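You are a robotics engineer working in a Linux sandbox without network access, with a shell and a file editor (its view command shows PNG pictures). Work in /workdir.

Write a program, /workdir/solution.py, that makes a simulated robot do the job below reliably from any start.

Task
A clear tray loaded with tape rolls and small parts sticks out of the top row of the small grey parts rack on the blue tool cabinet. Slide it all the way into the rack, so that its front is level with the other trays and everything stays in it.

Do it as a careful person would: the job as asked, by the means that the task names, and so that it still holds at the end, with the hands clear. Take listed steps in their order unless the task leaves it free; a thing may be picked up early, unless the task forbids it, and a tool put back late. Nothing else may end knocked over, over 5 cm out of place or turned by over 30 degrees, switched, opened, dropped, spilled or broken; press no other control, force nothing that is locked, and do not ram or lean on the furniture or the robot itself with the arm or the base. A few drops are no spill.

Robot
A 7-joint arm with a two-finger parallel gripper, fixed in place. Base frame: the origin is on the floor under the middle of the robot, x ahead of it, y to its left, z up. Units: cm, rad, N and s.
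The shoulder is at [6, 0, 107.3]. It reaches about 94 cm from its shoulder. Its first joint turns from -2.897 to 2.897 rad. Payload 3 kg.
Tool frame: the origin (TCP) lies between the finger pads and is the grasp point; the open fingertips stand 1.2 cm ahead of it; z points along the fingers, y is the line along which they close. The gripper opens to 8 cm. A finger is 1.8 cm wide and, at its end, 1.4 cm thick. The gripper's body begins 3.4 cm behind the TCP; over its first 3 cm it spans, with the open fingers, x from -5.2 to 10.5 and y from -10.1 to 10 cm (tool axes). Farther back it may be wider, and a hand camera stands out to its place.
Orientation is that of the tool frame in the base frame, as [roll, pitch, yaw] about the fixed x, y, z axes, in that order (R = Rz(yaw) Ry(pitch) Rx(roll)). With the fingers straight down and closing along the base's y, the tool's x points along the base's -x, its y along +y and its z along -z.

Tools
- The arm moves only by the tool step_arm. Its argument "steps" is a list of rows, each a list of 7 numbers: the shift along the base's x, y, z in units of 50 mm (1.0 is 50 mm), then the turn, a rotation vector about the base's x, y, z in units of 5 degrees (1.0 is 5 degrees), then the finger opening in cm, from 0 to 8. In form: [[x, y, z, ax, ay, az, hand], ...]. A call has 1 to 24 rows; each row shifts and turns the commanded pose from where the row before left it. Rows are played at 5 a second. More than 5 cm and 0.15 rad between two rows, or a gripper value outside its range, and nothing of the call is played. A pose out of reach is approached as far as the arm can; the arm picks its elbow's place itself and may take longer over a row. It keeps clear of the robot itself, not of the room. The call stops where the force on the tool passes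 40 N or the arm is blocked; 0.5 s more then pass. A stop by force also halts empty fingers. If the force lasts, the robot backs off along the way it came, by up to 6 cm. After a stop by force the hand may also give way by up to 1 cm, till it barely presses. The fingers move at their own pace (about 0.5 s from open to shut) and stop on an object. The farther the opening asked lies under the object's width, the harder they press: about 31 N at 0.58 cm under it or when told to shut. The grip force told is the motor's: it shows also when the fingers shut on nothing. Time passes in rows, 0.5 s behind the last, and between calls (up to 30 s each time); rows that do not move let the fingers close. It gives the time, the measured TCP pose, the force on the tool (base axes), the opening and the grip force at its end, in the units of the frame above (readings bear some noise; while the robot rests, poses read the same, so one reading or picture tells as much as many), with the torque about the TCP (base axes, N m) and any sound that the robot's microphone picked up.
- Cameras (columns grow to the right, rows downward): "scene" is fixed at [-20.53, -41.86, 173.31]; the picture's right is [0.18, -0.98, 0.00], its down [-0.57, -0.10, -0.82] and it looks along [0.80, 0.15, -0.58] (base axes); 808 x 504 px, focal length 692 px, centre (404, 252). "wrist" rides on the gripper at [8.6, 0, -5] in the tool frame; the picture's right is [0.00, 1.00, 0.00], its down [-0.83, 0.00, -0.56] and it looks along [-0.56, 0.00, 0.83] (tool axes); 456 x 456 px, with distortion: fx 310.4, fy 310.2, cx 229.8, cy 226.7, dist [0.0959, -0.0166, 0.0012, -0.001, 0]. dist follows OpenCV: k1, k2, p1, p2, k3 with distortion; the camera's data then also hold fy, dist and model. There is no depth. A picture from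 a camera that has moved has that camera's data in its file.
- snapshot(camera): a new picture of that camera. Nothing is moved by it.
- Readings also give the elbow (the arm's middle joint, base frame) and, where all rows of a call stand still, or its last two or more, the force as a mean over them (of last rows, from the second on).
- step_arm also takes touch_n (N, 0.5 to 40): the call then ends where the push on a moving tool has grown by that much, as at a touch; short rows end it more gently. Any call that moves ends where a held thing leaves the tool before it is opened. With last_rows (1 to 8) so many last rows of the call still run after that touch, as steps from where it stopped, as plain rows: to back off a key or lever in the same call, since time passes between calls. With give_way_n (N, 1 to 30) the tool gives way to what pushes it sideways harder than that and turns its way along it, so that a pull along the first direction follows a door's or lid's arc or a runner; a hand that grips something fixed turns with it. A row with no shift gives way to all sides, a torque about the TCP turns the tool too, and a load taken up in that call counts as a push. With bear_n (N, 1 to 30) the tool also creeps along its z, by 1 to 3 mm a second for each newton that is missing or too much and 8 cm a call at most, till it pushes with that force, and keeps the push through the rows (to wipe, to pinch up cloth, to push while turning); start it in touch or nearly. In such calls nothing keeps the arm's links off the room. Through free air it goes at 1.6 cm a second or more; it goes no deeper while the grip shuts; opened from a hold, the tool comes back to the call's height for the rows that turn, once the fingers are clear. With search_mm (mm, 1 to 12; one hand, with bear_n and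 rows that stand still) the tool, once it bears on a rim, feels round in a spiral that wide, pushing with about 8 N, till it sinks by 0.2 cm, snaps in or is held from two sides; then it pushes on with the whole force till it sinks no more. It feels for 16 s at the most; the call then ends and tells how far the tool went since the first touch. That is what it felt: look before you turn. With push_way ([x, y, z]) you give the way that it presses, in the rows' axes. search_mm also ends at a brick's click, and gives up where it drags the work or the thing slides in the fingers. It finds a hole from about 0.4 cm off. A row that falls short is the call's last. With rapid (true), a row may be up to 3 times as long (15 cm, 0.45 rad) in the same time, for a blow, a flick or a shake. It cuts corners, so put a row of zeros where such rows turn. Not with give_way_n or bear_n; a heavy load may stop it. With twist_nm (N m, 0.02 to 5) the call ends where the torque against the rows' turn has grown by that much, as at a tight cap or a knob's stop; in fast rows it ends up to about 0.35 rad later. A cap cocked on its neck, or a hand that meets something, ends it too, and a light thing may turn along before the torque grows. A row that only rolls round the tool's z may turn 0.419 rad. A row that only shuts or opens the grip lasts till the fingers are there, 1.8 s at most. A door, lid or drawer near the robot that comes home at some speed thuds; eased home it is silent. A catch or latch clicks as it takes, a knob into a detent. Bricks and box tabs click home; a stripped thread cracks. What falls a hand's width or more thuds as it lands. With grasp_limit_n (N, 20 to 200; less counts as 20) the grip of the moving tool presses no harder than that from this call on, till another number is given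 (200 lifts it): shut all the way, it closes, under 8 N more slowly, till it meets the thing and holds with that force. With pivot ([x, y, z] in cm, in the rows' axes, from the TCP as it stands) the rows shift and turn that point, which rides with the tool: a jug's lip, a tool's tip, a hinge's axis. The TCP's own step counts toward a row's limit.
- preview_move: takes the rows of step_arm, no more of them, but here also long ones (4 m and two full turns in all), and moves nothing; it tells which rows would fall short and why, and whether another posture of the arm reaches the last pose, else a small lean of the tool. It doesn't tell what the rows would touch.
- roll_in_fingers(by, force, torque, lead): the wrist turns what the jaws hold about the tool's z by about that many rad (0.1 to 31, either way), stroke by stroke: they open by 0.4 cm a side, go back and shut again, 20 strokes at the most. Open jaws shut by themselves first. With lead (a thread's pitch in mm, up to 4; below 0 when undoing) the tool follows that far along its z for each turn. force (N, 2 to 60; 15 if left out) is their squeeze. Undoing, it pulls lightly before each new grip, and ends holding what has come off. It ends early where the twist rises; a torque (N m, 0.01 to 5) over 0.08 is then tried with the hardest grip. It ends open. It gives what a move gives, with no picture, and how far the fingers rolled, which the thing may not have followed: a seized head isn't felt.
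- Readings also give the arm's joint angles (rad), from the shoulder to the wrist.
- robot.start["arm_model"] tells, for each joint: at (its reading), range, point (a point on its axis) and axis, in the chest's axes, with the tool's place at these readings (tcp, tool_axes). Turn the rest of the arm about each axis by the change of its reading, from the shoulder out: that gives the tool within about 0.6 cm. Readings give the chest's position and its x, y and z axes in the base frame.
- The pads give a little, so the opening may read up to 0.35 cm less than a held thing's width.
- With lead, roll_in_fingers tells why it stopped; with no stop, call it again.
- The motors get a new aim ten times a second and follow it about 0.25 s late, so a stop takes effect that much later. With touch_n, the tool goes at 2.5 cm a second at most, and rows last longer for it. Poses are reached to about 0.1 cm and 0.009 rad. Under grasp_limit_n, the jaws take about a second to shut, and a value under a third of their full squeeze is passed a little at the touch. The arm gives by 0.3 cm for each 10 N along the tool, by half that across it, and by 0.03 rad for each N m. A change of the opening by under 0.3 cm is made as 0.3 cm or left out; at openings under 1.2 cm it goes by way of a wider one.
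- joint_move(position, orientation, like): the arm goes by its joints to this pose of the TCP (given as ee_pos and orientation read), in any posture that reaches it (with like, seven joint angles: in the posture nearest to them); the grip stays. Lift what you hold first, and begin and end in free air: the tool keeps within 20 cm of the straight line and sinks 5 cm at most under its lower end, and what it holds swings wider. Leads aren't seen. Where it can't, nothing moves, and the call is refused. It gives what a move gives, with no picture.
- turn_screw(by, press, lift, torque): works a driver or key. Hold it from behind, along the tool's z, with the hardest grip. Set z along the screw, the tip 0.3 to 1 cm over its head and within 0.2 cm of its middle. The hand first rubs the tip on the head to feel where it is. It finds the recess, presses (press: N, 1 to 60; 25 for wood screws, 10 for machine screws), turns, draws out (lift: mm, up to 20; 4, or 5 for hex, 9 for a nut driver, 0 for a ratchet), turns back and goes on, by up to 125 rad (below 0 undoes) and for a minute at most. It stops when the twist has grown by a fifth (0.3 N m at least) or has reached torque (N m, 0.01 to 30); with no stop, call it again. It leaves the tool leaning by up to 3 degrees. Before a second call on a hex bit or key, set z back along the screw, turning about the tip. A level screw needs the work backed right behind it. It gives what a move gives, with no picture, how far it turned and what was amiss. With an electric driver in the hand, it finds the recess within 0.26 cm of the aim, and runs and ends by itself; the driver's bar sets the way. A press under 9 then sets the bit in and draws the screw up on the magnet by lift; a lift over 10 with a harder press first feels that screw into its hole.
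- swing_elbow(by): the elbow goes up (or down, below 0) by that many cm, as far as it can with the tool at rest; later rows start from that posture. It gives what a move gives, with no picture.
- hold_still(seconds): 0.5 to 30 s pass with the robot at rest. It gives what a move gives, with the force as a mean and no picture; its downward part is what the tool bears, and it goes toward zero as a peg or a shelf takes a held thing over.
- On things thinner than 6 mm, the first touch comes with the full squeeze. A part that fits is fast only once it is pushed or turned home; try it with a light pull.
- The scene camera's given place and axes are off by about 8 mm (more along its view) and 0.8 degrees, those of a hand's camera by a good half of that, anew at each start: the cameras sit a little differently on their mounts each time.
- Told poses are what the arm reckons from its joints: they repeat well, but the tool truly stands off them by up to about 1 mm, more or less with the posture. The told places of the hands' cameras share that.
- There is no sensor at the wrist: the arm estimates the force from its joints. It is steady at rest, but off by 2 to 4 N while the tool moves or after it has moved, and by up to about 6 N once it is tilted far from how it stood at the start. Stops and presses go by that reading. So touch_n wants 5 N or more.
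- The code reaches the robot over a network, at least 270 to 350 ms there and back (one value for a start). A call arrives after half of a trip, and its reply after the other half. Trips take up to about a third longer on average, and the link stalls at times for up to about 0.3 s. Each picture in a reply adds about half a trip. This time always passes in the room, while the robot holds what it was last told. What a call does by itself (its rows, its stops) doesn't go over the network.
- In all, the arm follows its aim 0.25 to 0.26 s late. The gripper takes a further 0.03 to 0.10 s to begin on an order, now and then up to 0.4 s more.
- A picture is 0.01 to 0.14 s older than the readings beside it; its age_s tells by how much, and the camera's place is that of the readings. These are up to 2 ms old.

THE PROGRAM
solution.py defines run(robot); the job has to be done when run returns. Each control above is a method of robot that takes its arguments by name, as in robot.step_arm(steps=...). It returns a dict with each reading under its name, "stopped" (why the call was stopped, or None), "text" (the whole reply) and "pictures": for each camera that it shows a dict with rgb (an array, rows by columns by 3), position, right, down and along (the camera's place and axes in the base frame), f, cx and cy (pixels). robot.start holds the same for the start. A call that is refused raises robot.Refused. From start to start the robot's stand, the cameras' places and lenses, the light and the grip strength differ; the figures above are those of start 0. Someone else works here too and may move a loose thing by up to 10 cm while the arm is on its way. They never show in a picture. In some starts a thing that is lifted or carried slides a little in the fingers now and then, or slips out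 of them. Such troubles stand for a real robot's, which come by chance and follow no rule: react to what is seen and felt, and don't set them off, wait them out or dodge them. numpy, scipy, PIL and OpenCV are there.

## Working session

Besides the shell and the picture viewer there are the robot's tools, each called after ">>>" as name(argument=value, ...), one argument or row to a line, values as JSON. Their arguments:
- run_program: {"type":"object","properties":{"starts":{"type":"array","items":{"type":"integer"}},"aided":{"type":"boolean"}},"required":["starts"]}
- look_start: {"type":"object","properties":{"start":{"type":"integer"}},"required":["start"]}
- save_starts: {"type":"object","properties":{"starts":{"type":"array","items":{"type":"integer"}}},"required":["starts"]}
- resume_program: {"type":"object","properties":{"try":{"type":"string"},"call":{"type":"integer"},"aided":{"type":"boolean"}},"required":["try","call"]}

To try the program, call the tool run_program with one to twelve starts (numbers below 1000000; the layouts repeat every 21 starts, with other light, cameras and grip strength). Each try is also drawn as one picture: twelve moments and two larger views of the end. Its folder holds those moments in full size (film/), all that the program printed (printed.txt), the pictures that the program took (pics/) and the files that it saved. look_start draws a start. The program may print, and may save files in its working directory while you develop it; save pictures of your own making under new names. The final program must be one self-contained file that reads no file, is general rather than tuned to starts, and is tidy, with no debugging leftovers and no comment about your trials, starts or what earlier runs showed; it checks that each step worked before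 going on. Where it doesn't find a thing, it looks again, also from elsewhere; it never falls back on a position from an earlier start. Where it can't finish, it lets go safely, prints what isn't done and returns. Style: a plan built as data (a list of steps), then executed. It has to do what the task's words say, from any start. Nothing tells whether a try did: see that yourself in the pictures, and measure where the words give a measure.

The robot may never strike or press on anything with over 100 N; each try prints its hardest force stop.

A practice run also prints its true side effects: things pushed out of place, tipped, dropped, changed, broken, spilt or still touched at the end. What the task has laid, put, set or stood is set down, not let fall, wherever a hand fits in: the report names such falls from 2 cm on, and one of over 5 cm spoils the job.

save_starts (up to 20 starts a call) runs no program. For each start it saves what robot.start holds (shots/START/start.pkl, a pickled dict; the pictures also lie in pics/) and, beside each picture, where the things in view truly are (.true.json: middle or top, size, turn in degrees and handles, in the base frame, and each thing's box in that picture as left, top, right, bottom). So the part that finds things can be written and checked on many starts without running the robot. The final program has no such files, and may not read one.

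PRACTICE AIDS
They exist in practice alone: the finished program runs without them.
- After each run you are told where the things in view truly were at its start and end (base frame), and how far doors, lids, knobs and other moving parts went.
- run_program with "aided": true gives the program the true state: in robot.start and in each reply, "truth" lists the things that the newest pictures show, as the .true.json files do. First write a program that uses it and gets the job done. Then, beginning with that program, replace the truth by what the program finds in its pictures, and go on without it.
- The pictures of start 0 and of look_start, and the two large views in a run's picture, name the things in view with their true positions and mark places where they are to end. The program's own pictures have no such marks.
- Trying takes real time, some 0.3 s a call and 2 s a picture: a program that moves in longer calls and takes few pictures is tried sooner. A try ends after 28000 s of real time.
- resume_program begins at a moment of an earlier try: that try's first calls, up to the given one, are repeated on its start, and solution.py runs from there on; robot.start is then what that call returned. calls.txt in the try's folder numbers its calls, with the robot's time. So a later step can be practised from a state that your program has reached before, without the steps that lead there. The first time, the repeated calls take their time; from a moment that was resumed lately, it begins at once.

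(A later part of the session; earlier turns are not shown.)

```bash
cd /workdir; cat > solution.py <<'E'
import pickle
import numpy as np
from scipy.spatial.transform import Rotation as Rot

SH = np.array([6.0, 0.0, 107.3])
UP = np.array([0, 0, 1.0])
CAM = np.array([8.6, 0, -5.0])

def tool(heading, tilt):
    f = np.array([np.cos(heading), np.sin(heading), 0])
    z = f*np.sin(tilt) - UP*np.cos(tilt)
    x = -f*np.cos(tilt) - UP*np.sin(tilt)
    return np.column_stack([x, np.cross(z, x), z])

def run(robot):
    st = {'r': robot.start}
    log = []
    def call(name, **kw):
        r = robot.step_arm(**kw); st['r'] = r
        print(name, '|', r['text'].replace('\n', '; ')[:900], '| pics', list(r['pictures']))
        log.append((name, r))
        return r
    def move(name, p, R, grip):
        r = st['r']
        p0 = np.array(r['ee_pos']); R0 = Rot.from_euler('xyz', r['orientation']).as_matrix()
        rv = Rot.from_matrix(R @ R0.T).as_rotvec()
        n = int(min(22, max(3, np.ceil(np.linalg.norm(p-p0)/2.0), np.ceil(np.linalg.norm(rv)/0.06))))
        s = np.linspace(0, 1, n+1); s = 0.5*s + 0.5*(3*s*s-2*s**3)
        rows = [[*((p-p0)*d/5), *(np.degrees(rv)*d/5), grip] for d in np.diff(s)] + [[0]*6+[grip]]*2
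        call(name, steps=rows)
        print('   err', np.round(np.array(st['r']['ee_pos'])-p, 2))
    def look(name, cam, head, tilt):
        R = tool(head, tilt)
        move(name, cam - R @ CAM, R, 8)
    t = [t for t in robot.start['truth'] if t['name'].startswith('top right')][0]
    h = np.array(t['handles'][0]); a = np.array(t['axis']); a /= np.linalg.norm(a)
    f = -a; left = np.cross(UP, f); head = np.arctan2(f[1], f[0])
    az = np.arctan2(h[1], h[0]-6); e = np.array([np.cos(az), np.sin(az), 0]); el = np.cross(UP, e)
    c = h - e*22 + UP*15
    look('far_a', c - el*4, az, np.radians(28))
    look('far_b', c + el*6, az, np.radians(28))
    c = h - f*19 + UP*6
    look('near_b', c + left*9, head, np.radians(42))
    look('near_a', c - left*1, head, np.radians(42))
    R = tool(head, np.radians(45))
    move('pre', h - f*4.5 + UP*2.7, R, 0)
    for k in range(4):
        r = call('push%d' % k, steps=[[*(f*0.45/5), 0, 0, 0, 0]]*8, touch_n=10)
        print([ (t['now']) for t in r.get('truth', []) if t['name'].startswith('top right')])
        if r['stopped']: break
    r = call('creep', steps=[[*(f*0.1/5), 0, 0, 0, 0]]*24, touch_n=8)
    print([ (t['now']) for t in r.get('truth', []) if t['name'].startswith('top right')])
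    move('back', np.array(r['ee_pos']) - f*5, R, 0)
    look('end_a', c - left*1 + f*4, head, np.radians(42))
    look('end_b', c + left*9 + f*4, head, np.radians(42))
    print([ (t['now']) for t in st['r'].get('truth', []) if t['name'].startswith('top right')])
    pickle.dump([('start', robot.start)] + log, open('log.pkl', 'wb'))
E
```

```text
(no output)
```

>>> run_program(
  starts=[1],
  aided=true,
)

```text
start 1: the program ran to its end; ended at 36 s after 13 calls; force stops 0; side effects: none; picture: runs/003_start1/film.png
truly, at the start (base frame, cm): top right parts cabinet drawer middle [11.9, 53.5, 119.2], slid to 12.0 (shut 0.0, open 12.5); insulating tape middle [10.1, 49.7, 117.5], turned 0.0 degrees; strap button middle [8.5, 54.3, 117.2], turned -5.0 degrees; strap button middle [11.9, 53.2, 117.2], turned 11.0 degrees; control knob middle [8.4, 57.7, 117.2], turned 0.0 degrees; insulating tape middle [15.1, 49.1, 117.6], turned 0.0 degrees; control knob middle [11.9, 57.7, 117.2], turned 0.0 degrees; top middle parts cabinet drawer middle [-1.0, 65.5, 119.2], slid to 0.0 (shut 0.0, open 12.5); strap button middle [15.3, 53.5, 117.2], turned 1.0 degrees; control knob middle [15.4, 57.7, 117.2], turned 0.0 degrees; top left parts cabinet drawer middle [-13.9, 65.5, 119.2], slid to 0.0 (shut 0.0, open 12.5); string nut middle [-13.9, 63.2, 116.8], turned 10.0 degrees; middle middle parts cabinet drawer middle [-1.0, 65.5, 109.5], slid to 0.0 (shut 0.0, open 12.5); middle right parts cabinet drawer middle [11.9, 65.5, 109.5], slid to 0.0 (shut 0.0, open 12.5); middle left parts cabinet drawer middle [-13.9, 65.5, 109.5], slid to 0.0 (shut 0.0, open 12.5); bridge saddle middle [15.3, 63.7, 107.1], turned 0.0 degrees
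truly, at the end (base frame, cm): top right parts cabinet drawer middle [11.9, 65.5, 119.2], slid to -0.0 (shut 0.0, open 12.5); insulating tape middle [10.1, 61.5, 117.5], turned 0.0 degrees; insulating tape middle [15.1, 60.9, 117.6], turned 0.0 degrees; top middle parts cabinet drawer middle [-1.0, 65.5, 119.2], slid to 0.0 (shut 0.0, open 12.5); string nut middle [-10.5, 63.4, 116.8], turned -2.0 degrees; strap button middle [15.3, 65.3, 117.2], turned 1.0 degrees; string nut middle [-13.9, 63.2, 116.8], turned 10.0 degrees; top left parts cabinet drawer middle [-13.9, 65.5, 119.2], slid to 0.0 (shut 0.0, open 12.5); control knob middle [8.4, 69.5, 117.2], turned 0.0 degrees; middle middle parts cabinet drawer middle [-1.0, 65.5, 109.5], slid to 0.0 (shut 0.0, open 12.5); control knob middle [11.9, 69.5, 117.2], turned 0.0 degrees; middle right parts cabinet drawer middle [11.9, 65.5, 109.5], slid to 0.0 (shut 0.0, open 12.5); polishing cloth middle [9.2, 43.3, 96.1], its own corners [[-0.6, 32.8, 96.2], [19.1, 33.2, 96.1], [18.7, 53.1, 96.1], [-1.0, 52.6, 96.2]], 100% lying open; control knob middle [15.4, 69.5, 117.2], turned 0.0 degrees; string pack middle [-12.2, 38.5, 98.0], turned 9.0 degrees; bridge saddle middle [15.3, 63.7, 107.1], turned 0.0 degrees
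truly, parts that move: top right parts cabinet drawer slides from 0 (shut) to 125 (open) mm: 120 at the start, -0 to 120 on the way, -0 at the end; top middle parts cabinet drawer slides from 0 (shut) to 125 (open) mm: 0 at the start, 0 to 0 on the way, 0 at the end; top left parts cabinet drawer slides from 0 (shut) to 125 (open) mm: 0 at the start, 0 to 0 on the way, 0 at the end; middle middle parts cabinet drawer slides from 0 (shut) to 125 (open) mm: 0 at the start, 0 to 0 on the way, 0 at the end; middle right parts cabinet drawer slides from 0 (shut) to 125 (open) mm: 0 at the start, 0 to 0 on the way, 0 at the end; middle left parts cabinet drawer slides from 0 (shut) to 125 (open) mm: 0 at the start, 0 to 0 on the way, 0 at the end; kitchen scale tare button slides from 0 (shut) to 2 (open) mm: -0 at the start, -0 to -0 on the way, -0 at the end; bottom right parts cabinet drawer slides from 0 (shut) to 125 (open) mm: 0 at the start, 0 to 0 on the way, 0 at the end
0.2, -0.07]; finger_gap: 0.0; grasp_force: 31.8; joint angles: [2.429, -0.602, -0.873, 2.299, -0.775, 0.541, 0.424]; elbow: [20.41, -4.01, 136.4]; joints allow a turn about the tool's z of: [2.793, -4.189]; chest position: [0.01, -0.01, 107.3]; chest axes: [[1.0, 0.0, 0.0], [0.0, 1.0, 0.0], [0.0, 0.0, 1.0]] | pics []
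[1.54]
creep | time: 29.4; ee_pos: [11.94, 56.61, 123.8]; orientation: [3.141, 0.784, -1.573]; ft_force: [2.2, 1.4, 1.1]; wrist_torque: [0.1, 0.18, 0.04]; finger_gap: 0.0; grasp_force: 31.6; joint angles: [2.468, -0.552, -0.911, 2.257, -0.74, 0.52, 0.4]; elbow: [19.59, -2.59, 136.89]; joints allow a turn about the tool's z of: [2.793, -4.189]; chest position: [0.01, -0.01, 107.3]; chest axes: [[1.0, 0.0, 0.0], [0.0, 1.0, 0.0], [0.0, 0.0, 1.0]]; heard: click; stopped in row 20: the force on the tool changed by as much as was asked; the commanded pose now lies on the row's line, as far along as the tool got | pics []
[-0.0]
back | time: 31.2; ee_pos: [11.89, 51.65, 123.8]; orientation: [-3.14, 0.787, -1.564]; ft_force: [-0.1, 2.5, 1.4]; mean force: [1.27, 2.13, 0.28]; wrist_torque: [-0.13, 0.15, -0.04]; finger_gap: 0.0; grasp_force: 31.7; joint angles: [2.337, -0.702, -0.789, 2.389, -0.803, 0.571, 0.433]; elbow: [21.31, -7.41, 135.2]; joints allow a turn about the tool's z of: [2.793, -4.363]; chest position: [0.01, -0.01, 107.3]; chest axes: [[1.0, 0.0, 0.0], [0.0, 1.0, 0.0], [0.0, 0.0, 1.0]] | pics []
   err [-0.05  0.04  0.  ]
end_a | time: 33.8; ee_pos: [12.86, 39.93, 129.08]; orientation: [3.136, 0.731, -1.576]; ft_force: [1.2, 1.8, 0.4]; mean force: [1.12, 1.67, -0.03]; wrist_torque: [0.11, 0.24, 0.0]; finger_gap: 8.01; grasp_force: 0.1; joint angles: [2.194, -1.065, -0.545, 2.482, -0.714, 0.951, 0.372]; elbow: [23.61, -17.12, 128.79]; joints allow a turn about the tool's z of: [2.793, -4.189]; chest position: [0.01, -0.01, 107.3]; chest axes: [[1.0, 0.0, 0.0], [0.0, 1.0, 0.0], [0.0, 0.0, 1.0]] | pics []
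   err [-0.04 -0.01 -0.06]
end_b | time: 36.1; ee_pos: [2.92, 39.95, 129.14]; orientation: [-3.14, 0.736, -1.571]; ft_force: [4.0, 1.5, 0.5]; mean force: [3.02, 1.79, 0.33]; wrist_torque: [0.22, 0.36, 0.24]; finger_gap: 8.01; grasp_force: 0.1; joint angles: [2.232, -0.967, -0.377, 2.501, -0.677, 0.922, 0.567]; elbow: [21.7, -15.2, 131.61]; joints allow a turn about the tool's z of: [2.443, -4.363]; chest position: [0.01, -0.01, 107.3]; chest axes: [[1.0, 0.0, 0.0], [0.0, 1.0, 0.0], [0.0, 0.0, 1.0]] | pics []
   err [0.02 0.01 0.  ]
[-0.0]
```

View /workdir/runs/003_start1/film.png

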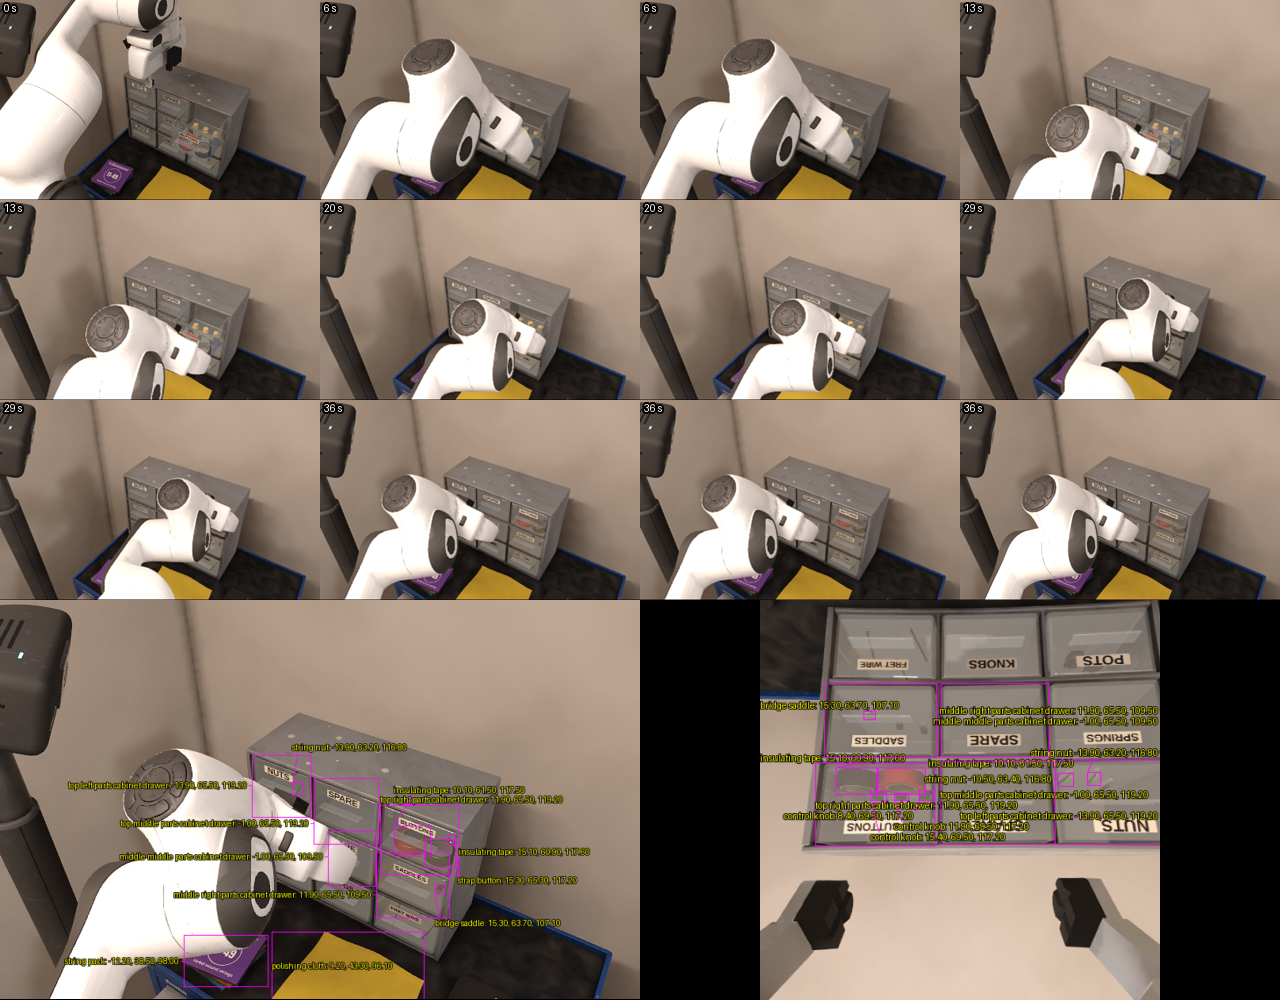

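```bash
cd /workdir; ls -R runs/003_start1; cut -c1-420 runs/003_start1/printed.txt; cat runs/003_start1/calls.txt
```

```text
runs/003_start1:
calls.txt
film
film.png
log.pkl
pics
printed.txt
solution.py

runs/003_start1/film:
00_0s.png
01_6s.png
02_6s.png
03_13s.png
04_13s.png
05_20s.png
06_20s.png
07_29s.png
08_29s.png
09_36s.png
10_36s.png
11_36s.png

runs/003_start1/pics:
000_scene.json
000_scene.png
000_wrist.json
000_wrist.png
far_a | time: 6.1; ee_pos: [14.24, 32.76, 135.72]; orientation: [-3.138, 0.49, -1.698]; ft_force: [2.1, 2.6, -2.4]; mean force: [2.04, 2.28, -1.97]; wrist_torque: [0.0, 0.22, 0.06]; finger_gap: 8.01; grasp_force: 0.0; joint angles: [2.131, -1.026, -0.37, 2.217, -0.513, 1.443, 0.36]; elbow: [20.8, -17.9, 130.31]; joints allow a turn about the tool's z of: [2.443, -4.363]; chest position: [0.01, -0.01, 107.3]; chest ax
   err [-0.07  0.04 -0.  ]
far_b | time: 8.3; ee_pos: [4.4, 33.98, 135.63]; orientation: [3.14, 0.485, -1.703]; ft_force: [0.3, 0.6, 0.5]; mean force: [0.85, 1.73, 0.59]; wrist_torque: [0.09, 0.06, -0.07]; finger_gap: 8.01; grasp_force: 0.1; joint angles: [2.211, -0.929, -0.251, 2.215, -0.463, 1.421, 0.55]; elbow: [19.88, -15.19, 132.6]; joints allow a turn about the tool's z of: [0.0, -4.538]; chest position: [0.01, -0.01, 107.3]; chest axes:
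   err [ 0.01 -0.04 -0.09]
near_b | time: 10.6; ee_pos: [3.01, 35.92, 129.16]; orientation: [3.138, 0.738, -1.571]; ft_force: [2.0, 1.5, -0.6]; mean force: [2.26, 1.44, -0.05]; wrist_torque: [0.09, 0.22, 0.08]; finger_gap: 8.01; grasp_force: 0.1; joint angles: [2.196, -1.094, -0.311, 2.571, -0.637, 0.986, 0.555]; elbow: [22.4, -18.4, 128.81]; joints allow a turn about the tool's z of: [2.443, -4.538]; chest position: [0.01, -0.01, 107.3]; ches
   err [ 0.11 -0.02  0.02]
near_a | time: 12.8; ee_pos: [12.83, 35.95, 129.23]; orientation: [-3.14, 0.731, -1.571]; ft_force: [1.0, 2.6, 0.0]; mean force: [1.27, 2.37, 0.05]; wrist_torque: [-0.02, 0.14, 0.03]; finger_gap: 8.01; grasp_force: 0.0; joint angles: [2.157, -1.19, -0.485, 2.541, -0.7, 1.037, 0.365]; elbow: [23.9, -20.0, 125.8]; joints allow a turn about the tool's z of: [2.967, -4.363]; chest position: [0.01, -0.01, 107.3]; chest ax
   err [-0.07  0.01  0.09]
pre | time: 14.8; ee_pos: [11.88, 40.69, 123.81]; orientation: [-3.142, 0.784, -1.573]; ft_force: [2.2, 2.3, -0.4]; mean force: [2.25, 2.42, -0.29]; wrist_torque: [0.16, 0.24, 0.05]; finger_gap: 0.0; grasp_force: 31.6; joint angles: [2.152, -1.068, -0.602, 2.635, -0.831, 0.764, 0.447]; elbow: [23.3, -17.8, 128.49]; joints allow a turn about the tool's z of: [2.967, -4.363]; chest position: [0.01, -0.01, 107.3]; chest
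   err [-0.02 -0.01  0.01]
push0 | time: 17.2; ee_pos: [11.82, 44.24, 123.78]; orientation: [-3.141, 0.782, -1.573]; ft_force: [2.2, 3.4, 0.4]; wrist_torque: [-0.04, 0.21, 0.13]; finger_gap: 0.0; grasp_force: 31.8; joint angles: [2.208, -0.944, -0.658, 2.56, -0.846, 0.698, 0.463]; elbow: [23.0, -14.51, 131.09]; joints allow a turn about the tool's z of: [2.967, -4.363]; chest position: [0.01, -0.01, 107.3]; chest axes: [[1.0, 0.0, 0.0], [0.0, 
[12.0]
push1 | time: 19.7; ee_pos: [11.89, 47.9, 123.8]; orientation: [-3.141, 0.782, -1.573]; ft_force: [1.9, 1.4, -0.3]; wrist_torque: [0.13, 0.25, 0.05]; finger_gap: 0.0; grasp_force: 32.1; joint angles: [2.274, -0.826, -0.721, 2.475, -0.845, 0.641, 0.464]; elbow: [22.49, -10.99, 133.31]; joints allow a turn about the tool's z of: [2.967, -4.363]; chest position: [0.01, -0.01, 107.3]; chest axes: [[1.0, 0.0, 0.0], [0.0, 
[8.69]
push2 | time: 22.1; ee_pos: [11.86, 51.53, 123.79]; orientation: [3.14, 0.782, -1.573]; ft_force: [2.8, 0.9, -1.0]; wrist_torque: [0.2, 0.3, 0.09]; finger_gap: 0.0; grasp_force: 32.0; joint angles: [2.337, -0.705, -0.785, 2.389, -0.81, 0.581, 0.445]; elbow: [21.29, -7.5, 135.19]; joints allow a turn about the tool's z of: [2.793, -4.363]; chest position: [0.01, -0.02, 107.3]; chest axes: [[1.0, 0.0, 0.0], [0.0, 1.0, 
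[5.06]
push3 | time: 24.5; ee_pos: [11.85, 55.06, 123.76]; orientation: [-3.141, 0.782, -1.573]; ft_force: [0.9, 0.3, 0.9]; wrist_torque: [0.11, 0.2, -0.07]; finger_gap: 0.0; grasp_force: 31.8; joint angles: [2.429, -0.602, -0.873, 2.299, -0.775, 0.541, 0.424]; elbow: [20.41, -4.01, 136.4]; joints allow a turn about the tool's z of: [2.793, -4.189]; chest position: [0.01, -0.01, 107.3]; chest axes: [[1.0, 0.0, 0.0], [0.0, 1
[1.54]
creep | time: 29.4; ee_pos: [11.94, 56.61, 123.8]; orientation: [3.141, 0.784, -1.573]; ft_force: [2.2, 1.4, 1.1]; wrist_torque: [0.1, 0.18, 0.04]; finger_gap: 0.0; grasp_force: 31.6; joint angles: [2.468, -0.552, -0.911, 2.257, -0.74, 0.52, 0.4]; elbow: [19.59, -2.59, 136.89]; joints allow a turn about the tool's z of: [2.793, -4.189]; chest position: [0.01, -0.01, 107.3]; chest axes: [[1.0, 0.0, 0.0], [0.0, 1.0, 0.
[-0.0]
back | time: 31.2; ee_pos: [11.89, 51.65, 123.8]; orientation: [-3.14, 0.787, -1.564]; ft_force: [-0.1, 2.5, 1.4]; mean force: [1.27, 2.13, 0.28]; wrist_torque: [-0.13, 0.15, -0.04]; finger_gap: 0.0; grasp_force: 31.7; joint angles: [2.337, -0.702, -0.789, 2.389, -0.803, 0.571, 0.433]; elbow: [21.31, -7.41, 135.2]; joints allow a turn about the tool's z of: [2.793, -4.363]; chest position: [0.01, -0.01, 107.3]; chest
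   err [-0.05  0.04  0.  ]
end_a | time: 33.8; ee_pos: [12.86, 39.93, 129.08]; orientation: [3.136, 0.731, -1.576]; ft_force: [1.2, 1.8, 0.4]; mean force: [1.12, 1.67, -0.03]; wrist_torque: [0.11, 0.24, 0.0]; finger_gap: 8.01; grasp_force: 0.1; joint angles: [2.194, -1.065, -0.545, 2.482, -0.714, 0.951, 0.372]; elbow: [23.61, -17.12, 128.79]; joints allow a turn about the tool's z of: [2.793, -4.189]; chest position: [0.01, -0.01, 107.3]; ches
   err [-0.04 -0.01 -0.06]
end_b | time: 36.1; ee_pos: [2.92, 39.95, 129.14]; orientation: [-3.14, 0.736, -1.571]; ft_force: [4.0, 1.5, 0.5]; mean force: [3.02, 1.79, 0.33]; wrist_torque: [0.22, 0.36, 0.24]; finger_gap: 8.01; grasp_force: 0.1; joint angles: [2.232, -0.967, -0.377, 2.501, -0.677, 0.922, 0.567]; elbow: [21.7, -15.2, 131.61]; joints allow a turn about the tool's z of: [2.443, -4.363]; chest position: [0.01, -0.01, 107.3]; chest a
   err [0.02 0.01 0.  ]
[-0.0]
1 6.1 s step_arm
2 8.3 s step_arm
3 10.6 s step_arm
4 12.8 s step_arm
5 14.8 s step_arm
6 17.2 s step_arm
7 19.7 s step_arm
8 22.1 s step_arm
9 24.5 s step_arm
10 29.4 s step_arm
11 31.2 s step_arm
12 33.8 s step_arm
13 36.1 s step_arm
```

```bash
cd /workdir; python3 - <<'E'
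s=open('solution.py').read()
i=s.index("    def look(")
s=s[:i]+'''    def look(name, cam, head, tilt):
        R = tool(head, tilt)
        move(name, cam - R @ CAM, R, 8)
        log.append(('pic_'+name, robot.snapshot(camera='wrist')))
    t = [t for t in robot.start['truth'] if t['name'].startswith('top right')][0]
    rng = np.random.default_rng(int(robot.start['pictures']['scene']['rgb'].sum()) % 100000)
    h = np.array(t['handles'][0]); a = np.array(t['axis']); a /= np.linalg.norm(a)
    f = -a; left = np.cross(UP, f); head = np.arctan2(f[1], f[0])
    az = np.arctan2(h[1], h[0]-6) + rng.uniform(-.08, .08); e = np.array([np.cos(az), np.sin(az), 0]); el = np.cross(UP, e)
    c = np.array([6, 0, h[2]]) + e*23 + UP*rng.uniform(13, 19)
    look('far_a', c - el*2, az, np.radians(24))
    look('far_b', c + el*6, az, np.radians(24))
    c = h - f*18 + UP*7
    look('near_b', c + left*9, head, np.radians(36))
    look('near_a', c + left*1, head, np.radians(36))
    R = tool(head, np.radians(45))
    move('pre', h - f*3 + UP*2.7, R, 0)
    rest = rng.choice([0.5, 1.0, 2.5])
    r = call('push', steps=[[*(f*(14.4-rest)/24/5), 0, 0, 0, 0]]*24, touch_n=10)
    move('back', np.array(r['ee_pos']) - f*5, R, 0)
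    look('mid_a', c + left*1 + f*6, head, np.radians(36))
    look('mid_b', c + left*9 + f*6, head, np.radians(36))
    move('pre', h + f*8 + UP*2.7, R, 0)
    r = call('creep', steps=[[*(f*0.2/5), 0, 0, 0, 0]]*24, touch_n=8)
    move('back', np.array(r['ee_pos']) - f*5, R, 0)
    look('end_a', c + left*1 + f*6, head, np.radians(36))
    look('end_b', c + left*9 + f*6, head, np.radians(36))
    pickle.dump([('start', robot.start)] + log, open('log.pkl', 'wb'))
'''
s=s.replace("print(name, '|', r['text'].replace('\\n', '; ')[:900], '| pics', list(r['pictures']))","print(name, r['ee_pos'], r['ft_force'], r['stopped'], [l for l in r['text'].split('\\n') if 'heard' in l], [k for k in r if 'hear' in k or 'sound' in k])")
s=s.replace("        print('   err', np.round(np.array(st['r']['ee_pos'])-p, 2))\n","")
open('solution.py','w').write(s)
E
cp solution.py dev/collect.py
```

```text
(no output)
```

>>> run_program(
  starts=[0,2,5,7,10,12,13,16,17,20],
  aided=true,
)

```text
start 0: the program ran to its end; ended at 44 s after 22 calls; force stops 0; side effects: none; picture: runs/004_start0/film.png
truly, at the start (base frame, cm): top right parts cabinet drawer middle [36.5, -46.3, 119.2], slid to 12.0 (shut 0.0, open 12.5); insulating tape middle [35.1, -42.2, 117.5], turned -135.0 degrees; strap button middle [39.4, -44.4, 117.2], turned -140.0 degrees; insulating tape middle [31.1, -45.4, 117.6], turned -135.0 degrees; strap button middle [36.3, -46.1, 117.2], turned -124.0 degrees; control knob middle [41.9, -46.7, 117.2], turned -135.0 degrees; string nut middle [59.4, -37.4, 116.8], turned -137.0 degrees; string nut middle [61.6, -34.8, 116.8], turned -125.0 degrees; top left parts cabinet drawer middle [63.2, -36.5, 119.2], slid to 0.0 (shut 0.0, open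 12.5); strap button middle [34.0, -48.6, 117.2], turned -134.0 degrees; string pack middle [42.9, -18.6, 98.0], turned -126.0 degrees; control knob middle [39.4, -49.2, 117.2], turned -135.0 degrees; top middle parts cabinet drawer middle [54.1, -45.6, 119.2], slid to 0.0 (shut 0.0, open 12.5); string pack middle [43.2, -18.3, 97.2], turned -133.0 degrees; string pack middle [43.5, -18.0, 96.4], turned -140.0 degrees; control knob middle [36.9, -51.7, 117.2], turned -135.0 degrees
truly, at the end (base frame, cm): top right parts cabinet drawer middle [45.0, -54.8, 119.2], slid to -0.0 (shut 0.0, open 12.5); insulating tape middle [43.4, -50.5, 117.5], turned -135.0 degrees; insulating tape middle [39.4, -53.7, 117.6], turned -135.0 degrees; top middle parts cabinet drawer middle [54.1, -45.6, 119.2], slid to 0.0 (shut 0.0, open 12.5); strap button middle [47.8, -52.8, 117.2], turned -140.0 degrees; strap button middle [44.6, -54.4, 117.2], turned -124.0 degrees; string nut middle [59.4, -37.4, 116.8], turned -137.0 degrees; string nut middle [61.6, -34.8, 116.8], turned -125.0 degrees; control knob middle [50.2, -55.1, 117.2], turned -135.0 degrees; top left parts cabinet drawer middle [63.2, -36.5, 119.2], slid to 0.0 (shut 0.0, open 12.5); middle middle parts cabinet drawer middle [54.1, -45.6, 109.5], slid to 0.0 (shut 0.0, open 12.5); control knob middle [47.7, -57.5, 117.2], turned -135.0 degrees; middle right parts cabinet drawer middle [45.0, -54.8, 109.5], slid to 0.0 (shut 0.0, open 12.5); control knob middle [45.2, -60.0, 117.2], turned -135.0 degrees; bridge saddle middle [41.3, -55.9, 107.1], turned -135.0 degrees; bridge saddle middle [45.7, -55.5, 107.1], turned -146.0 degrees
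truly, parts that move: top right parts cabinet drawer slides from 0 (shut) to 125 (open) mm: 120 at the start, -0 to 120 on the way, -0 at the end; top left parts cabinet drawer slides from 0 (shut) to 125 (open) mm: 0 at the start, 0 to 0 on the way, 0 at the end; top middle parts cabinet drawer slides from 0 (shut) to 125 (open) mm: 0 at the start, 0 to 0 on the way, 0 at the end; middle right parts cabinet drawer slides from 0 (shut) to 125 (open) mm: 0 at the start, 0 to 0 on the way, 0 at the end; middle middle parts cabinet drawer slides from 0 (shut) to 125 (open) mm: 0 at the start, 0 to 0 on the way, 0 at the end; bottom right parts cabinet drawer slides from 0 (shut) to 125 (open) mm: 0 at the start, 0 to 0 on the way, 0 at the end
far_a [23.27, -28.08, 135.51] [-2.8, -2.2, -1.0] None [] []
far_b [29.79, -23.48, 135.52] [-3.5, 0.1, -0.9] None [] []
near_b [31.2, -28.27, 129.1] [-0.8, -3.1, -1.3] None [] []
near_a [25.62, -34.02, 129.09] [-1.5, 0.1, -0.5] None [] []
pre [28.42, -38.26, 123.76] [-2.7, -1.2, -1.3] None [] []
push [38.34, -48.11, 123.83] [-3.0, -0.5, -1.6] None [] []
back [34.8, -44.53, 123.86] [-2.4, -1.3, -0.6] None [] []
mid_a [29.76, -38.19, 129.1] [-2.2, -1.5, -3.3] None [] []
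mid_b [35.52, -32.59, 129.05] [-0.4, -1.2, -1.7] None [] []
pre [36.25, -46.06, 123.81] [-3.6, -2.9, -3.0] None [] []
creep [38.61, -48.49, 123.85] [-8.7, 4.9, 1.0] stopped in row 20: the force on the tool changed by as much as was asked; the commanded pose now lies on the row's line, as far along as the tool got ['heard: click'] ['heard']
back [35.05, -44.97, 123.88] [-2.9, -0.7, -1.5] None [] []
end_a [29.79, -38.14, 129.09] [-1.9, -1.0, -2.8] None [] []
end_b [35.51, -32.61, 129.14] [-3.9, -1.6, -0.7] None [] []

start 2: the program ran to its end; ended at 45 s after 22 calls; force stops 0; side effects: none; picture: runs/004_start2/film.png
truly, at the start (base frame, cm): top right parts cabinet drawer middle [49.8, 47.1, 119.2], slid to 12.0 (shut 0.0, open 12.5); insulating tape middle [45.8, 45.7, 117.5], turned -45.0 degrees; insulating tape middle [49.0, 41.7, 117.6], turned -45.0 degrees; string pack middle [22.1, 53.5, 98.0], turned -36.0 degrees; strap button middle [48.0, 50.0, 117.2], turned -50.0 degrees; string pack middle [21.8, 53.8, 97.2], turned -43.0 degrees
truly, at the end (base frame, cm): top right parts cabinet drawer middle [58.3, 55.6, 119.2], slid to -0.0 (shut 0.0, open 12.5); insulating tape middle [54.1, 54.0, 117.5], turned -45.0 degrees; insulating tape middle [57.3, 50.0, 117.6], turned -45.0 degrees; top middle parts cabinet drawer middle [49.1, 64.7, 119.2], slid to 0.0 (shut 0.0, open 12.5); strap button middle [56.4, 58.4, 117.2], turned -50.0 degrees; string nut middle [40.9, 70.0, 116.8], turned -47.0 degrees; string nut middle [38.4, 72.2, 116.8], turned -35.0 degrees; control knob middle [58.6, 60.8, 117.2], turned -45.0 degrees; top left parts cabinet drawer middle [40.0, 73.8, 119.2], slid to 0.0 (shut 0.0, open 12.5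); middle middle parts cabinet drawer middle [49.1, 64.7, 109.5], slid to 0.0 (shut 0.0, open 12.5); control knob middle [61.1, 58.4, 117.2], turned -45.0 degrees; middle right parts cabinet drawer middle [58.3, 55.6, 109.5], slid to 0.0 (shut 0.0, open 12.5); control knob middle [63.6, 55.9, 117.2], turned -45.0 degrees; bridge saddle middle [59.4, 51.9, 107.1], turned -45.0 degrees; bridge saddle middle [59.1, 56.3, 107.1], turned -56.0 degrees; polishing cloth middle [40.6, 41.8, 96.1], its own corners [[26.3, 41.3, 96.2], [40.5, 27.7, 96.1], [54.3, 42.0, 96.1], [40.0, 55.6, 96.2]], 100% lying open
truly, parts that move: top right parts cabinet drawer slides from 0 (shut) to 125 (open) mm: 120 at the start, -0 to 120 on the way, -0 at the end; top middle parts cabinet drawer slides from 0 (shut) to 125 (open) mm: 0 at the start, 0 to 0 on the way, 0 at the end; top left parts cabinet drawer slides from 0 (shut) to 125 (open) mm: 0 at the start, 0 to 0 on the way, 0 at the end; middle middle parts cabinet drawer slides from 0 (shut) to 125 (open) mm: 0 at the start, 0 to 0 on the way, 0 at the end; middle right parts cabinet drawer slides from 0 (shut) to 125 (open) mm: 0 at the start, 0 to 0 on the way, 0 at the end; bottom right parts cabinet drawer slides from 0 (shut) to 125 (open) mm: 0 at the start, 0 to 0 on the way, 0 at the end
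far_a [30.68, 21.79, 137.45] [-2.0, -0.8, -0.5] None [] []
far_b [25.09, 27.51, 137.59] [-0.7, -1.4, -0.3] None [] []
near_b [31.84, 41.84, 129.11] [-2.5, -0.8, -0.8] None [] []
near_a [37.48, 36.12, 129.05] [-3.1, 0.3, -0.1] None [] []
pre [41.72, 39.09, 123.82] [-2.2, 0.0, -0.5] None [] []
push [51.09, 48.48, 123.79] [-3.2, -0.8, 1.0] None [] []
back [47.61, 44.88, 123.84] [-3.3, -0.9, 0.0] None [] []
mid_a [41.7, 40.43, 129.11] [-2.9, -0.6, 0.3] None [] []
mid_b [35.97, 46.14, 129.06] [-1.8, -1.3, -0.5] None [] []
pre [49.63, 46.79, 123.89] [-1.9, -1.2, 1.0] None [] []
creep [52.06, 49.23, 123.87] [-2.3, -0.5, -0.1] stopped in row 20: the force on the tool changed by as much as was asked; the commanded pose now lies on the row's line, as far along as the tool got ['heard: click'] ['heard']
back [48.53, 45.75, 123.79] [-2.2, 1.1, 0.1] None [] []
end_a [41.71, 40.33, 129.15] [-2.4, -1.4, -0.9] None [] []
end_b [36.02, 46.13, 129.04] [-1.0, 0.0, 0.6] None [] []

start 5: the program ran to its end; ended at 46 s after 22 calls; force stops 0; side effects: none; picture: runs/004_start5/film.png
truly, at the start (base frame, cm): top right parts cabinet drawer middle [32.9, -49.8, 119.2], slid to 12.0 (shut 0.0, open 12.5); insulating tape middle [27.6, -49.0, 117.6], turned -135.0 degrees; insulating tape middle [31.5, -45.8, 117.5], turned -135.0 degrees; strap button middle [30.5, -52.2, 117.2], turned -134.0 degrees; strap button middle [32.7, -49.6, 117.2], turned -124.0 degrees; strap button middle [35.9, -48.0, 117.2], turned -140.0 degrees; control knob middle [33.4, -55.2, 117.2], turned -135.0 degrees; control knob middle [35.9, -52.7, 117.2], turned -135.0 degrees; control knob middle [38.3, -50.3, 117.2], turned -135.0 degrees
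truly, at the end (base frame, cm): top right parts cabinet drawer middle [41.4, -58.3, 119.2], slid to -0.0 (shut 0.0, open 12.5); insulating tape middle [39.9, -54.1, 117.5], turned -135.0 degrees; insulating tape middle [35.9, -57.3, 117.6], turned -135.0 degrees; top middle parts cabinet drawer middle [50.6, -49.1, 119.2], slid to 0.0 (shut 0.0, open 12.5); strap button middle [44.3, -56.4, 117.2], turned -140.0 degrees; string nut middle [55.8, -40.9, 116.8], turned -137.0 degrees; string nut middle [58.1, -38.4, 116.8], turned -125.0 degrees; control knob middle [46.7, -58.6, 117.2], turned -135.0 degrees; top left parts cabinet drawer middle [59.7, -40.0, 119.2], slid to 0.0 (shut 0.0, open 12.5); middle middle parts cabinet drawer middle [50.6, -49.1, 109.5], slid to 0.0 (shut 0.0, open 12.5); control knob middle [44.2, -61.1, 117.2], turned -135.0 degrees; middle right parts cabinet drawer middle [41.4, -58.3, 109.5], slid to 0.0 (shut 0.0, open 12.5); control knob middle [41.7, -63.6, 117.2], turned -135.0 degrees; bridge saddle middle [37.8, -59.4, 107.1], turned -135.0 degrees; bridge saddle middle [42.2, -59.0, 107.1], turned -146.0 degrees; polishing cloth middle [27.6, -40.6, 96.1], its own corners [[27.2, -26.3, 96.2], [13.6, -40.5, 96.1], [27.9, -54.3, 96.1], [41.5, -40.0, 96.2]], 100% lying open
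truly, parts that move: top right parts cabinet drawer slides from 0 (shut) to 125 (open) mm: 120 at the start, -0 to 120 on the way, -0 at the end; top middle parts cabinet drawer slides from 0 (shut) to 125 (open) mm: 0 at the start, 0 to 0 on the way, 0 at the end; middle right parts cabinet drawer slides from 0 (shut) to 125 (open) mm: 0 at the start, 0 to 0 on the way, 0 at the end; top left parts cabinet drawer slides from 0 (shut) to 125 (open) mm: 0 at the start, 0 to 0 on the way, 0 at the end; middle middle parts cabinet drawer slides from 0 (shut) to 125 (open) mm: 0 at the start, 0 to 0 on the way, 0 at the end; bottom right parts cabinet drawer slides from 0 (shut) to 125 (open) mm: 0 at the start, 0 to 0 on the way, 0 at the end
far_a [17.88, -30.74, 135.78] [-0.6, -0.8, 0.3] None [] []
far_b [25.15, -27.42, 135.74] [-0.5, -1.2, 0.3] None [] []
near_b [27.82, -31.71, 129.04] [-1.2, -0.1, 0.0] None [] []
near_a [22.09, -37.5, 129.11] [0.0, 0.5, -1.3] None [] []
pre [24.96, -41.76, 123.82] [-2.3, 0.3, 0.0] None [] []
push [34.78, -51.65, 123.89] [-1.3, 1.3, -1.8] None [] []
back [31.29, -48.13, 123.86] [-0.4, 0.0, 0.1] None [] []
mid_a [26.26, -41.68, 129.07] [-1.8, 0.2, -0.7] None [] []
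mid_b [32.05, -36.02, 129.15] [-0.6, -0.3, -1.7] None [] []
pre [32.72, -49.57, 123.75] [-0.8, -0.4, -1.3] None [] []
creep [35.15, -51.98, 123.86] [-1.5, -0.6, -0.8] stopped in row 20: the force on the tool changed by as much as was asked; the commanded pose now lies on the row's line, as far along as the tool got ['heard: click'] ['heard']
back [31.64, -48.52, 123.8] [-0.7, -0.4, 0.3] None [] []
end_a [26.28, -41.61, 129.08] [-0.1, -1.4, 0.0] None [] []
end_b [31.98, -36.08, 129.09] [-0.9, -0.2, -0.4] None [] []

start 7: the program ran to its end; ended at 46 s after 22 calls; force stops 0; side effects: none; picture: runs/004_start7/film.png
truly, at the start (base frame, cm): top right parts cabinet drawer middle [11.9, 53.5, 119.2], slid to 12.0 (shut 0.0, open 12.5); top left parts cabinet drawer middle [-13.9, 65.5, 119.2], slid to 0.0 (shut 0.0, open 12.5); top middle parts cabinet drawer middle [-1.0, 65.5, 119.2], slid to 0.0 (shut 0.0, open 12.5); strap button middle [8.5, 54.3, 117.2], turned -5.0 degrees; control knob middle [8.4, 57.7, 117.2], turned 0.0 degrees; insulating tape middle [10.1, 49.7, 117.5], turned 0.0 degrees; strap button middle [11.9, 53.2, 117.2], turned 11.0 degrees; middle left parts cabinet drawer middle [-13.9, 65.5, 109.5], slid to 0.0 (shut 0.0, open 12.5); control knob middle [11.9, 57.7, 117.2], turned 0.0 degrees; middle middle parts cabinet drawer middle [-1.0, 65.5, 109.5], slid to 0.0 (shut 0.0, open 12.5); strap button middle [15.3, 53.5, 117.2], turned 1.0 degrees; insulating tape middle [15.1, 49.1, 117.6], turned 0.0 degrees; control knob middle [15.4, 57.7, 117.2], turned 0.0 degrees; middle right parts cabinet drawer middle [11.9, 65.5, 109.5], slid to 0.0 (shut 0.0, open 12.5); bottom left parts cabinet drawer middle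 [-13.9, 65.5, 99.8], slid to 0.0 (shut 0.0, open 12.5); bottom middle parts cabinet drawer middle [-1.0, 65.5, 99.8], slid to 0.0 (shut 0.0, open 12.5)
truly, at the end (base frame, cm): top right parts cabinet drawer middle [11.9, 65.5, 119.2], slid to -0.0 (shut 0.0, open 12.5); insulating tape middle [10.1, 61.5, 117.5], turned 0.0 degrees; insulating tape middle [15.1, 61.0, 117.6], turned 0.0 degrees; top middle parts cabinet drawer middle [-1.0, 65.5, 119.2], slid to 0.0 (shut 0.0, open 12.5); strap button middle [8.5, 66.2, 117.2], turned -5.0 degrees; string nut middle [-10.5, 63.4, 116.8], turned -2.0 degrees; string nut middle [-13.9, 63.2, 116.8], turned 10.0 degrees; control knob middle [8.4, 69.5, 117.2], turned 0.0 degrees; top left parts cabinet drawer middle [-13.9, 65.5, 119.2], slid to 0.0 (shut 0.0, open 12.5); middle middle parts cabinet drawer middle [-1.0, 65.5, 109.5], slid to 0.0 (shut 0.0, open 12.5); control knob middle [11.9, 69.5, 117.2], turned 0.0 degrees; middle right parts cabinet drawer middle [11.9, 65.5, 109.5], slid to 0.0 (shut 0.0, open 12.5); control knob middle [15.4, 69.5, 117.2], turned 0.0 degrees; bridge saddle middle [15.3, 63.7, 107.1], turned 0.0 degrees; bridge saddle middle [11.9, 66.6, 107.1], turned -11.0 degrees; polishing cloth middle [9.2, 43.3, 96.1], its own corners [[-0.6, 32.8, 96.2], [19.1, 33.2, 96.1], [18.7, 53.1, 96.1], [-1.0, 52.6, 96.2]], 100% lying open
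truly, parts that move: top right parts cabinet drawer slides from 0 (shut) to 125 (open) mm: 120 at the start, -0 to 120 on the way, -0 at the end; top left parts cabinet drawer slides from 0 (shut) to 125 (open) mm: 0 at the start, 0 to 0 on the way, 0 at the end; top middle parts cabinet drawer slides from 0 (shut) to 125 (open) mm: 0 at the start, 0 to 0 on the way, 0 at the end; middle left parts cabinet drawer slides from 0 (shut) to 125 (open) mm: 0 at the start, 0 to 0 on the way, 0 at the end; middle middle parts cabinet drawer slides from 0 (shut) to 125 (open) mm: 0 at the start, 0 to 0 on the way, 0 at the end; middle right parts cabinet drawer slides from 0 (shut) to 125 (open) mm: 0 at the start, 0 to 0 on the way, 0 at the end; bottom left parts cabinet drawer slides from 0 (shut) to 125 (open) mm: 0 at the start, 0 to 0 on the way, 0 at the end; bottom middle parts cabinet drawer slides from 0 (shut) to 125 (open) mm: 0 at the start, 0 to 0 on the way, 0 at the end
far_a [-8.84, 52.76, 136.78] [-1.2, 0.3, -1.6] None [] []
far_b [-3.29, 45.16, 137.45] [1.7, 0.4, -2.1] None [] []
near_b [2.91, 37.1, 129.1] [1.6, 2.7, -1.1] None [] []
near_a [10.93, 37.12, 129.11] [-0.3, 0.9, -2.8] None [] []
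pre [11.85, 42.17, 123.77] [1.8, 0.4, -2.5] None [] []
push [11.92, 54.2, 123.8] [1.2, -1.5, -3.0] None [] []
back [11.87, 49.19, 123.81] [2.2, -0.4, -3.6] None [] []
mid_a [10.83, 43.08, 129.12] [2.8, 1.4, -3.8] None [] []
mid_b [2.95, 43.13, 129.1] [3.2, -0.4, -4.1] None [] []
pre [11.96, 53.19, 123.72] [1.4, -0.9, -2.6] None [] []
creep [11.9, 56.61, 123.8] [1.3, -1.6, -3.7] stopped in row 19: the force on the tool changed by as much as was asked; the commanded pose now lies on the row's line, as far along as the tool got ['heard: click'] ['heard']
back [11.94, 51.63, 123.76] [3.8, 0.4, -2.9] None [] []
end_a [10.87, 43.07, 129.06] [2.1, -0.3, -4.1] None [] []
end_b [2.91, 43.17, 129.19] [2.7, -0.1, -1.4] None [] []

start 10: the program ran to its end; ended at 47 s after 22 calls; force stops 0; side effects: none; picture: runs/004_start10/film.png
truly, at the start (base frame, cm): top right parts cabinet drawer middle [11.9, 53.5, 119.2], slid to 12.0 (shut 0.0, open 12.5); insulating tape middle [15.1, 49.1, 117.6], turned 0.0 degrees; insulating tape middle [10.1, 49.7, 117.5], turned 0.0 degrees; strap button middle [15.3, 53.5, 117.2], turned 1.0 degrees; strap button middle [11.9, 53.2, 117.2], turned 11.0 degrees
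truly, at the end (base frame, cm): top right parts cabinet drawer middle [11.9, 65.5, 119.2], slid to -0.0 (shut 0.0, open 12.5); insulating tape middle [10.1, 61.4, 117.5], turned 0.0 degrees; insulating tape middle [15.1, 60.8, 117.6], turned 0.0 degrees; top middle parts cabinet drawer middle [-1.0, 65.5, 119.2], slid to 0.0 (shut 0.0, open 12.5); strap button middle [8.5, 66.1, 117.2], turned -5.0 degrees; string nut middle [-10.5, 63.4, 116.8], turned -2.0 degrees; string nut middle [-13.9, 63.2, 116.8], turned 10.0 degrees; control knob middle [8.4, 69.4, 117.2], turned 0.0 degrees; top left parts cabinet drawer middle [-13.9, 65.5, 119.2], slid to 0.0 (shut 0.0, open 12.5); middle middle parts cabinet drawer middle [-1.0, 65.5, 109.5], slid to 0.0 (shut 0.0, open 12.5); control knob middle [11.9, 69.4, 117.2], turned 0.0 degrees; middle right parts cabinet drawer middle [11.9, 65.5, 109.5], slid to 0.0 (shut 0.0, open 12.5); control knob middle [15.4, 69.4, 117.2], turned 0.0 degrees; bridge saddle middle [15.3, 63.7, 107.1], turned 0.0 degrees; bridge saddle middle [11.9, 66.6, 107.1], turned -11.0 degrees; polishing cloth middle [9.2, 43.3, 96.1], its own corners [[-0.6, 32.8, 96.2], [19.1, 33.2, 96.1], [18.7, 53.1, 96.1], [-1.0, 52.6, 96.2]], 100% lying open
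truly, parts that move: top right parts cabinet drawer slides from 0 (shut) to 125 (open) mm: 120 at the start, -0 to 120 on the way, -0 at the end; top middle parts cabinet drawer slides from 0 (shut) to 125 (open) mm: 0 at the start, 0 to 0 on the way, 0 at the end; middle right parts cabinet drawer slides from 0 (shut) to 125 (open) mm: 0 at the start, 0 to 0 on the way, 0 at the end; middle middle parts cabinet drawer slides from 0 (shut) to 125 (open) mm: 0 at the start, 0 to 0 on the way, 0 at the end; top left parts cabinet drawer slides from 0 (shut) to 125 (open) mm: 0 at the start, 0 to 0 on the way, 0 at the end; bottom right parts cabinet drawer slides from 0 (shut) to 125 (open) mm: 0 at the start, 0 to 0 on the way, 0 at the end
far_a [14.16, 31.94, 136.11] [0.9, -0.1, -0.4] None [] []
far_b [6.35, 33.36, 136.0] [-0.1, -1.3, 0.8] None [] []
near_b [2.87, 37.17, 129.09] [0.2, -0.3, 0.7] None [] []
near_a [10.92, 37.09, 129.15] [-0.5, -1.5, 0.3] None [] []
pre [11.94, 42.16, 123.8] [-0.1, -0.2, 0.0] None [] []
push [11.83, 54.2, 123.73] [-0.3, -0.1, 0.7] None [] []
back [11.89, 49.21, 123.72] [0.0, 0.0, -0.3] None [] []
mid_a [10.84, 43.0, 129.14] [0.8, 0.3, 0.6] None [] []
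mid_b [2.95, 43.18, 129.14] [0.1, -1.4, 0.1] None [] []
pre [11.95, 53.19, 123.83] [0.3, -0.5, 0.2] None [] []
creep [11.91, 56.6, 123.86] [-0.4, -3.7, 1.8] stopped in row 20: the force on the tool changed by as much as was asked; the commanded pose now lies on the row's line, as far along as the tool got ['heard: click'] ['heard']
back [11.89, 51.6, 123.77] [1.3, -0.4, 0.2] None [] []
end_a [10.94, 43.09, 129.13] [0.0, 0.5, 0.5] None [] []
end_b [2.93, 43.13, 129.1] [-0.6, -0.2, 0.0] None [] []

start 12: the program ran to its end; ended at 43 s after 22 calls; force stops 0; side effects: none; picture: runs/004_start12/film.png
truly, at the start (base frame, cm): top right parts cabinet drawer middle [36.5, -46.3, 119.2], slid to 12.0 (shut 0.0, open 12.5); insulating tape middle [31.1, -45.4, 117.6], turned -135.0 degrees; strap button middle [34.0, -48.6, 117.2], turned -134.0 degrees; insulating tape middle [35.1, -42.2, 117.5], turned -135.0 degrees; strap button middle [36.3, -46.1, 117.2], turned -124.0 degrees; kitchen scale tare button middle [7.0, -53.0, 97.9], slid to -0.0 (shut 0.0, open 0.2); control knob middle [36.9, -51.7, 117.2], turned -135.0 degrees; control knob middle [39.4, -49.2, 117.2], turned -135.0 degrees; strap button middle [39.5, -44.4, 117.2], turned -140.0 degrees; kitchen scale middle [17.0, -55.2, 96.9], turned -135.0 degrees; control knob middle [41.9, -46.7, 117.2], turned -135.0 degrees
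truly, at the end (base frame, cm): top right parts cabinet drawer middle [45.0, -54.7, 119.2], slid to -0.0 (shut 0.0, open 12.5); insulating tape middle [43.4, -50.6, 117.5], turned -135.0 degrees; insulating tape middle [39.4, -53.8, 117.6], turned -135.0 degrees; top middle parts cabinet drawer middle [54.1, -45.6, 119.2], slid to 0.0 (shut 0.0, open 12.5); strap button middle [47.9, -52.8, 117.2], turned -140.0 degrees; string nut middle [59.4, -37.4, 116.8], turned -137.0 degrees; string nut middle [61.6, -34.8, 116.8], turned -125.0 degrees; control knob middle [50.2, -55.1, 117.2], turned -135.0 degrees; top left parts cabinet drawer middle [63.3, -36.5, 119.2], slid to 0.0 (shut 0.0, open 12.5); middle middle parts cabinet drawer middle [54.1, -45.6, 109.5], slid to 0.0 (shut 0.0, open 12.5); control knob middle [47.8, -57.6, 117.2], turned -135.0 degrees; middle right parts cabinet drawer middle [45.0, -54.7, 109.5], slid to 0.0 (shut 0.0, open 12.5); control knob middle [45.3, -60.0, 117.2], turned -135.0 degrees; bridge saddle middle [41.3, -55.9, 107.1], turned -135.0 degrees; bridge saddle middle [45.7, -55.5, 107.1], turned -146.0 degrees; polishing cloth middle [31.2, -37.1, 96.1], its own corners [[30.7, -22.7, 96.2], [17.1, -37.0, 96.1], [31.4, -50.8, 96.1], [45.0, -36.5, 96.2]], 100% lying open
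truly, parts that move: top right parts cabinet drawer slides from 0 (shut) to 125 (open) mm: 120 at the start, -0 to 120 on the way, -0 at the end; kitchen scale tare button slides from 0 (shut) to 2 (open) mm: -0 at the start, -0 to -0 on the way, -0 at the end; top middle parts cabinet drawer slides from 0 (shut) to 125 (open) mm: 0 at the start, 0 to 0 on the way, 0 at the end; top left parts cabinet drawer slides from 0 (shut) to 125 (open) mm: 0 at the start, 0 to 0 on the way, 0 at the end; middle middle parts cabinet drawer slides from 0 (shut) to 125 (open) mm: 0 at the start, 0 to 0 on the way, 0 at the end; middle right parts cabinet drawer slides from 0 (shut) to 125 (open) mm: 0 at the start, 0 to 0 on the way, 0 at the end; bottom right parts cabinet drawer slides from 0 (shut) to 125 (open) mm: 0 at the start, 0 to 0 on the way, 0 at the end
far_a [23.06, -28.19, 138.81] [-1.1, -1.6, -2.4] None [] []
far_b [29.63, -23.65, 138.81] [-1.1, -0.8, -2.8] None [] []
near_b [31.21, -28.34, 129.16] [-2.4, 0.3, -1.9] None [] []
near_a [25.64, -33.9, 129.11] [-0.8, -0.5, -2.5] None [] []
pre [28.45, -38.26, 123.8] [-2.4, 0.4, -2.3] None [] []
push [37.81, -47.63, 123.81] [-2.8, 0.4, -3.1] None [] []
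back [34.27, -44.16, 123.79] [-1.4, 0.7, -3.7] None [] []
mid_a [29.79, -38.13, 129.07] [-0.4, -0.2, -3.0] None [] []
mid_b [35.47, -32.57, 129.1] [-1.4, -0.2, -3.3] None [] []
pre [36.24, -46.05, 123.77] [-2.1, 1.5, -3.4] None [] []
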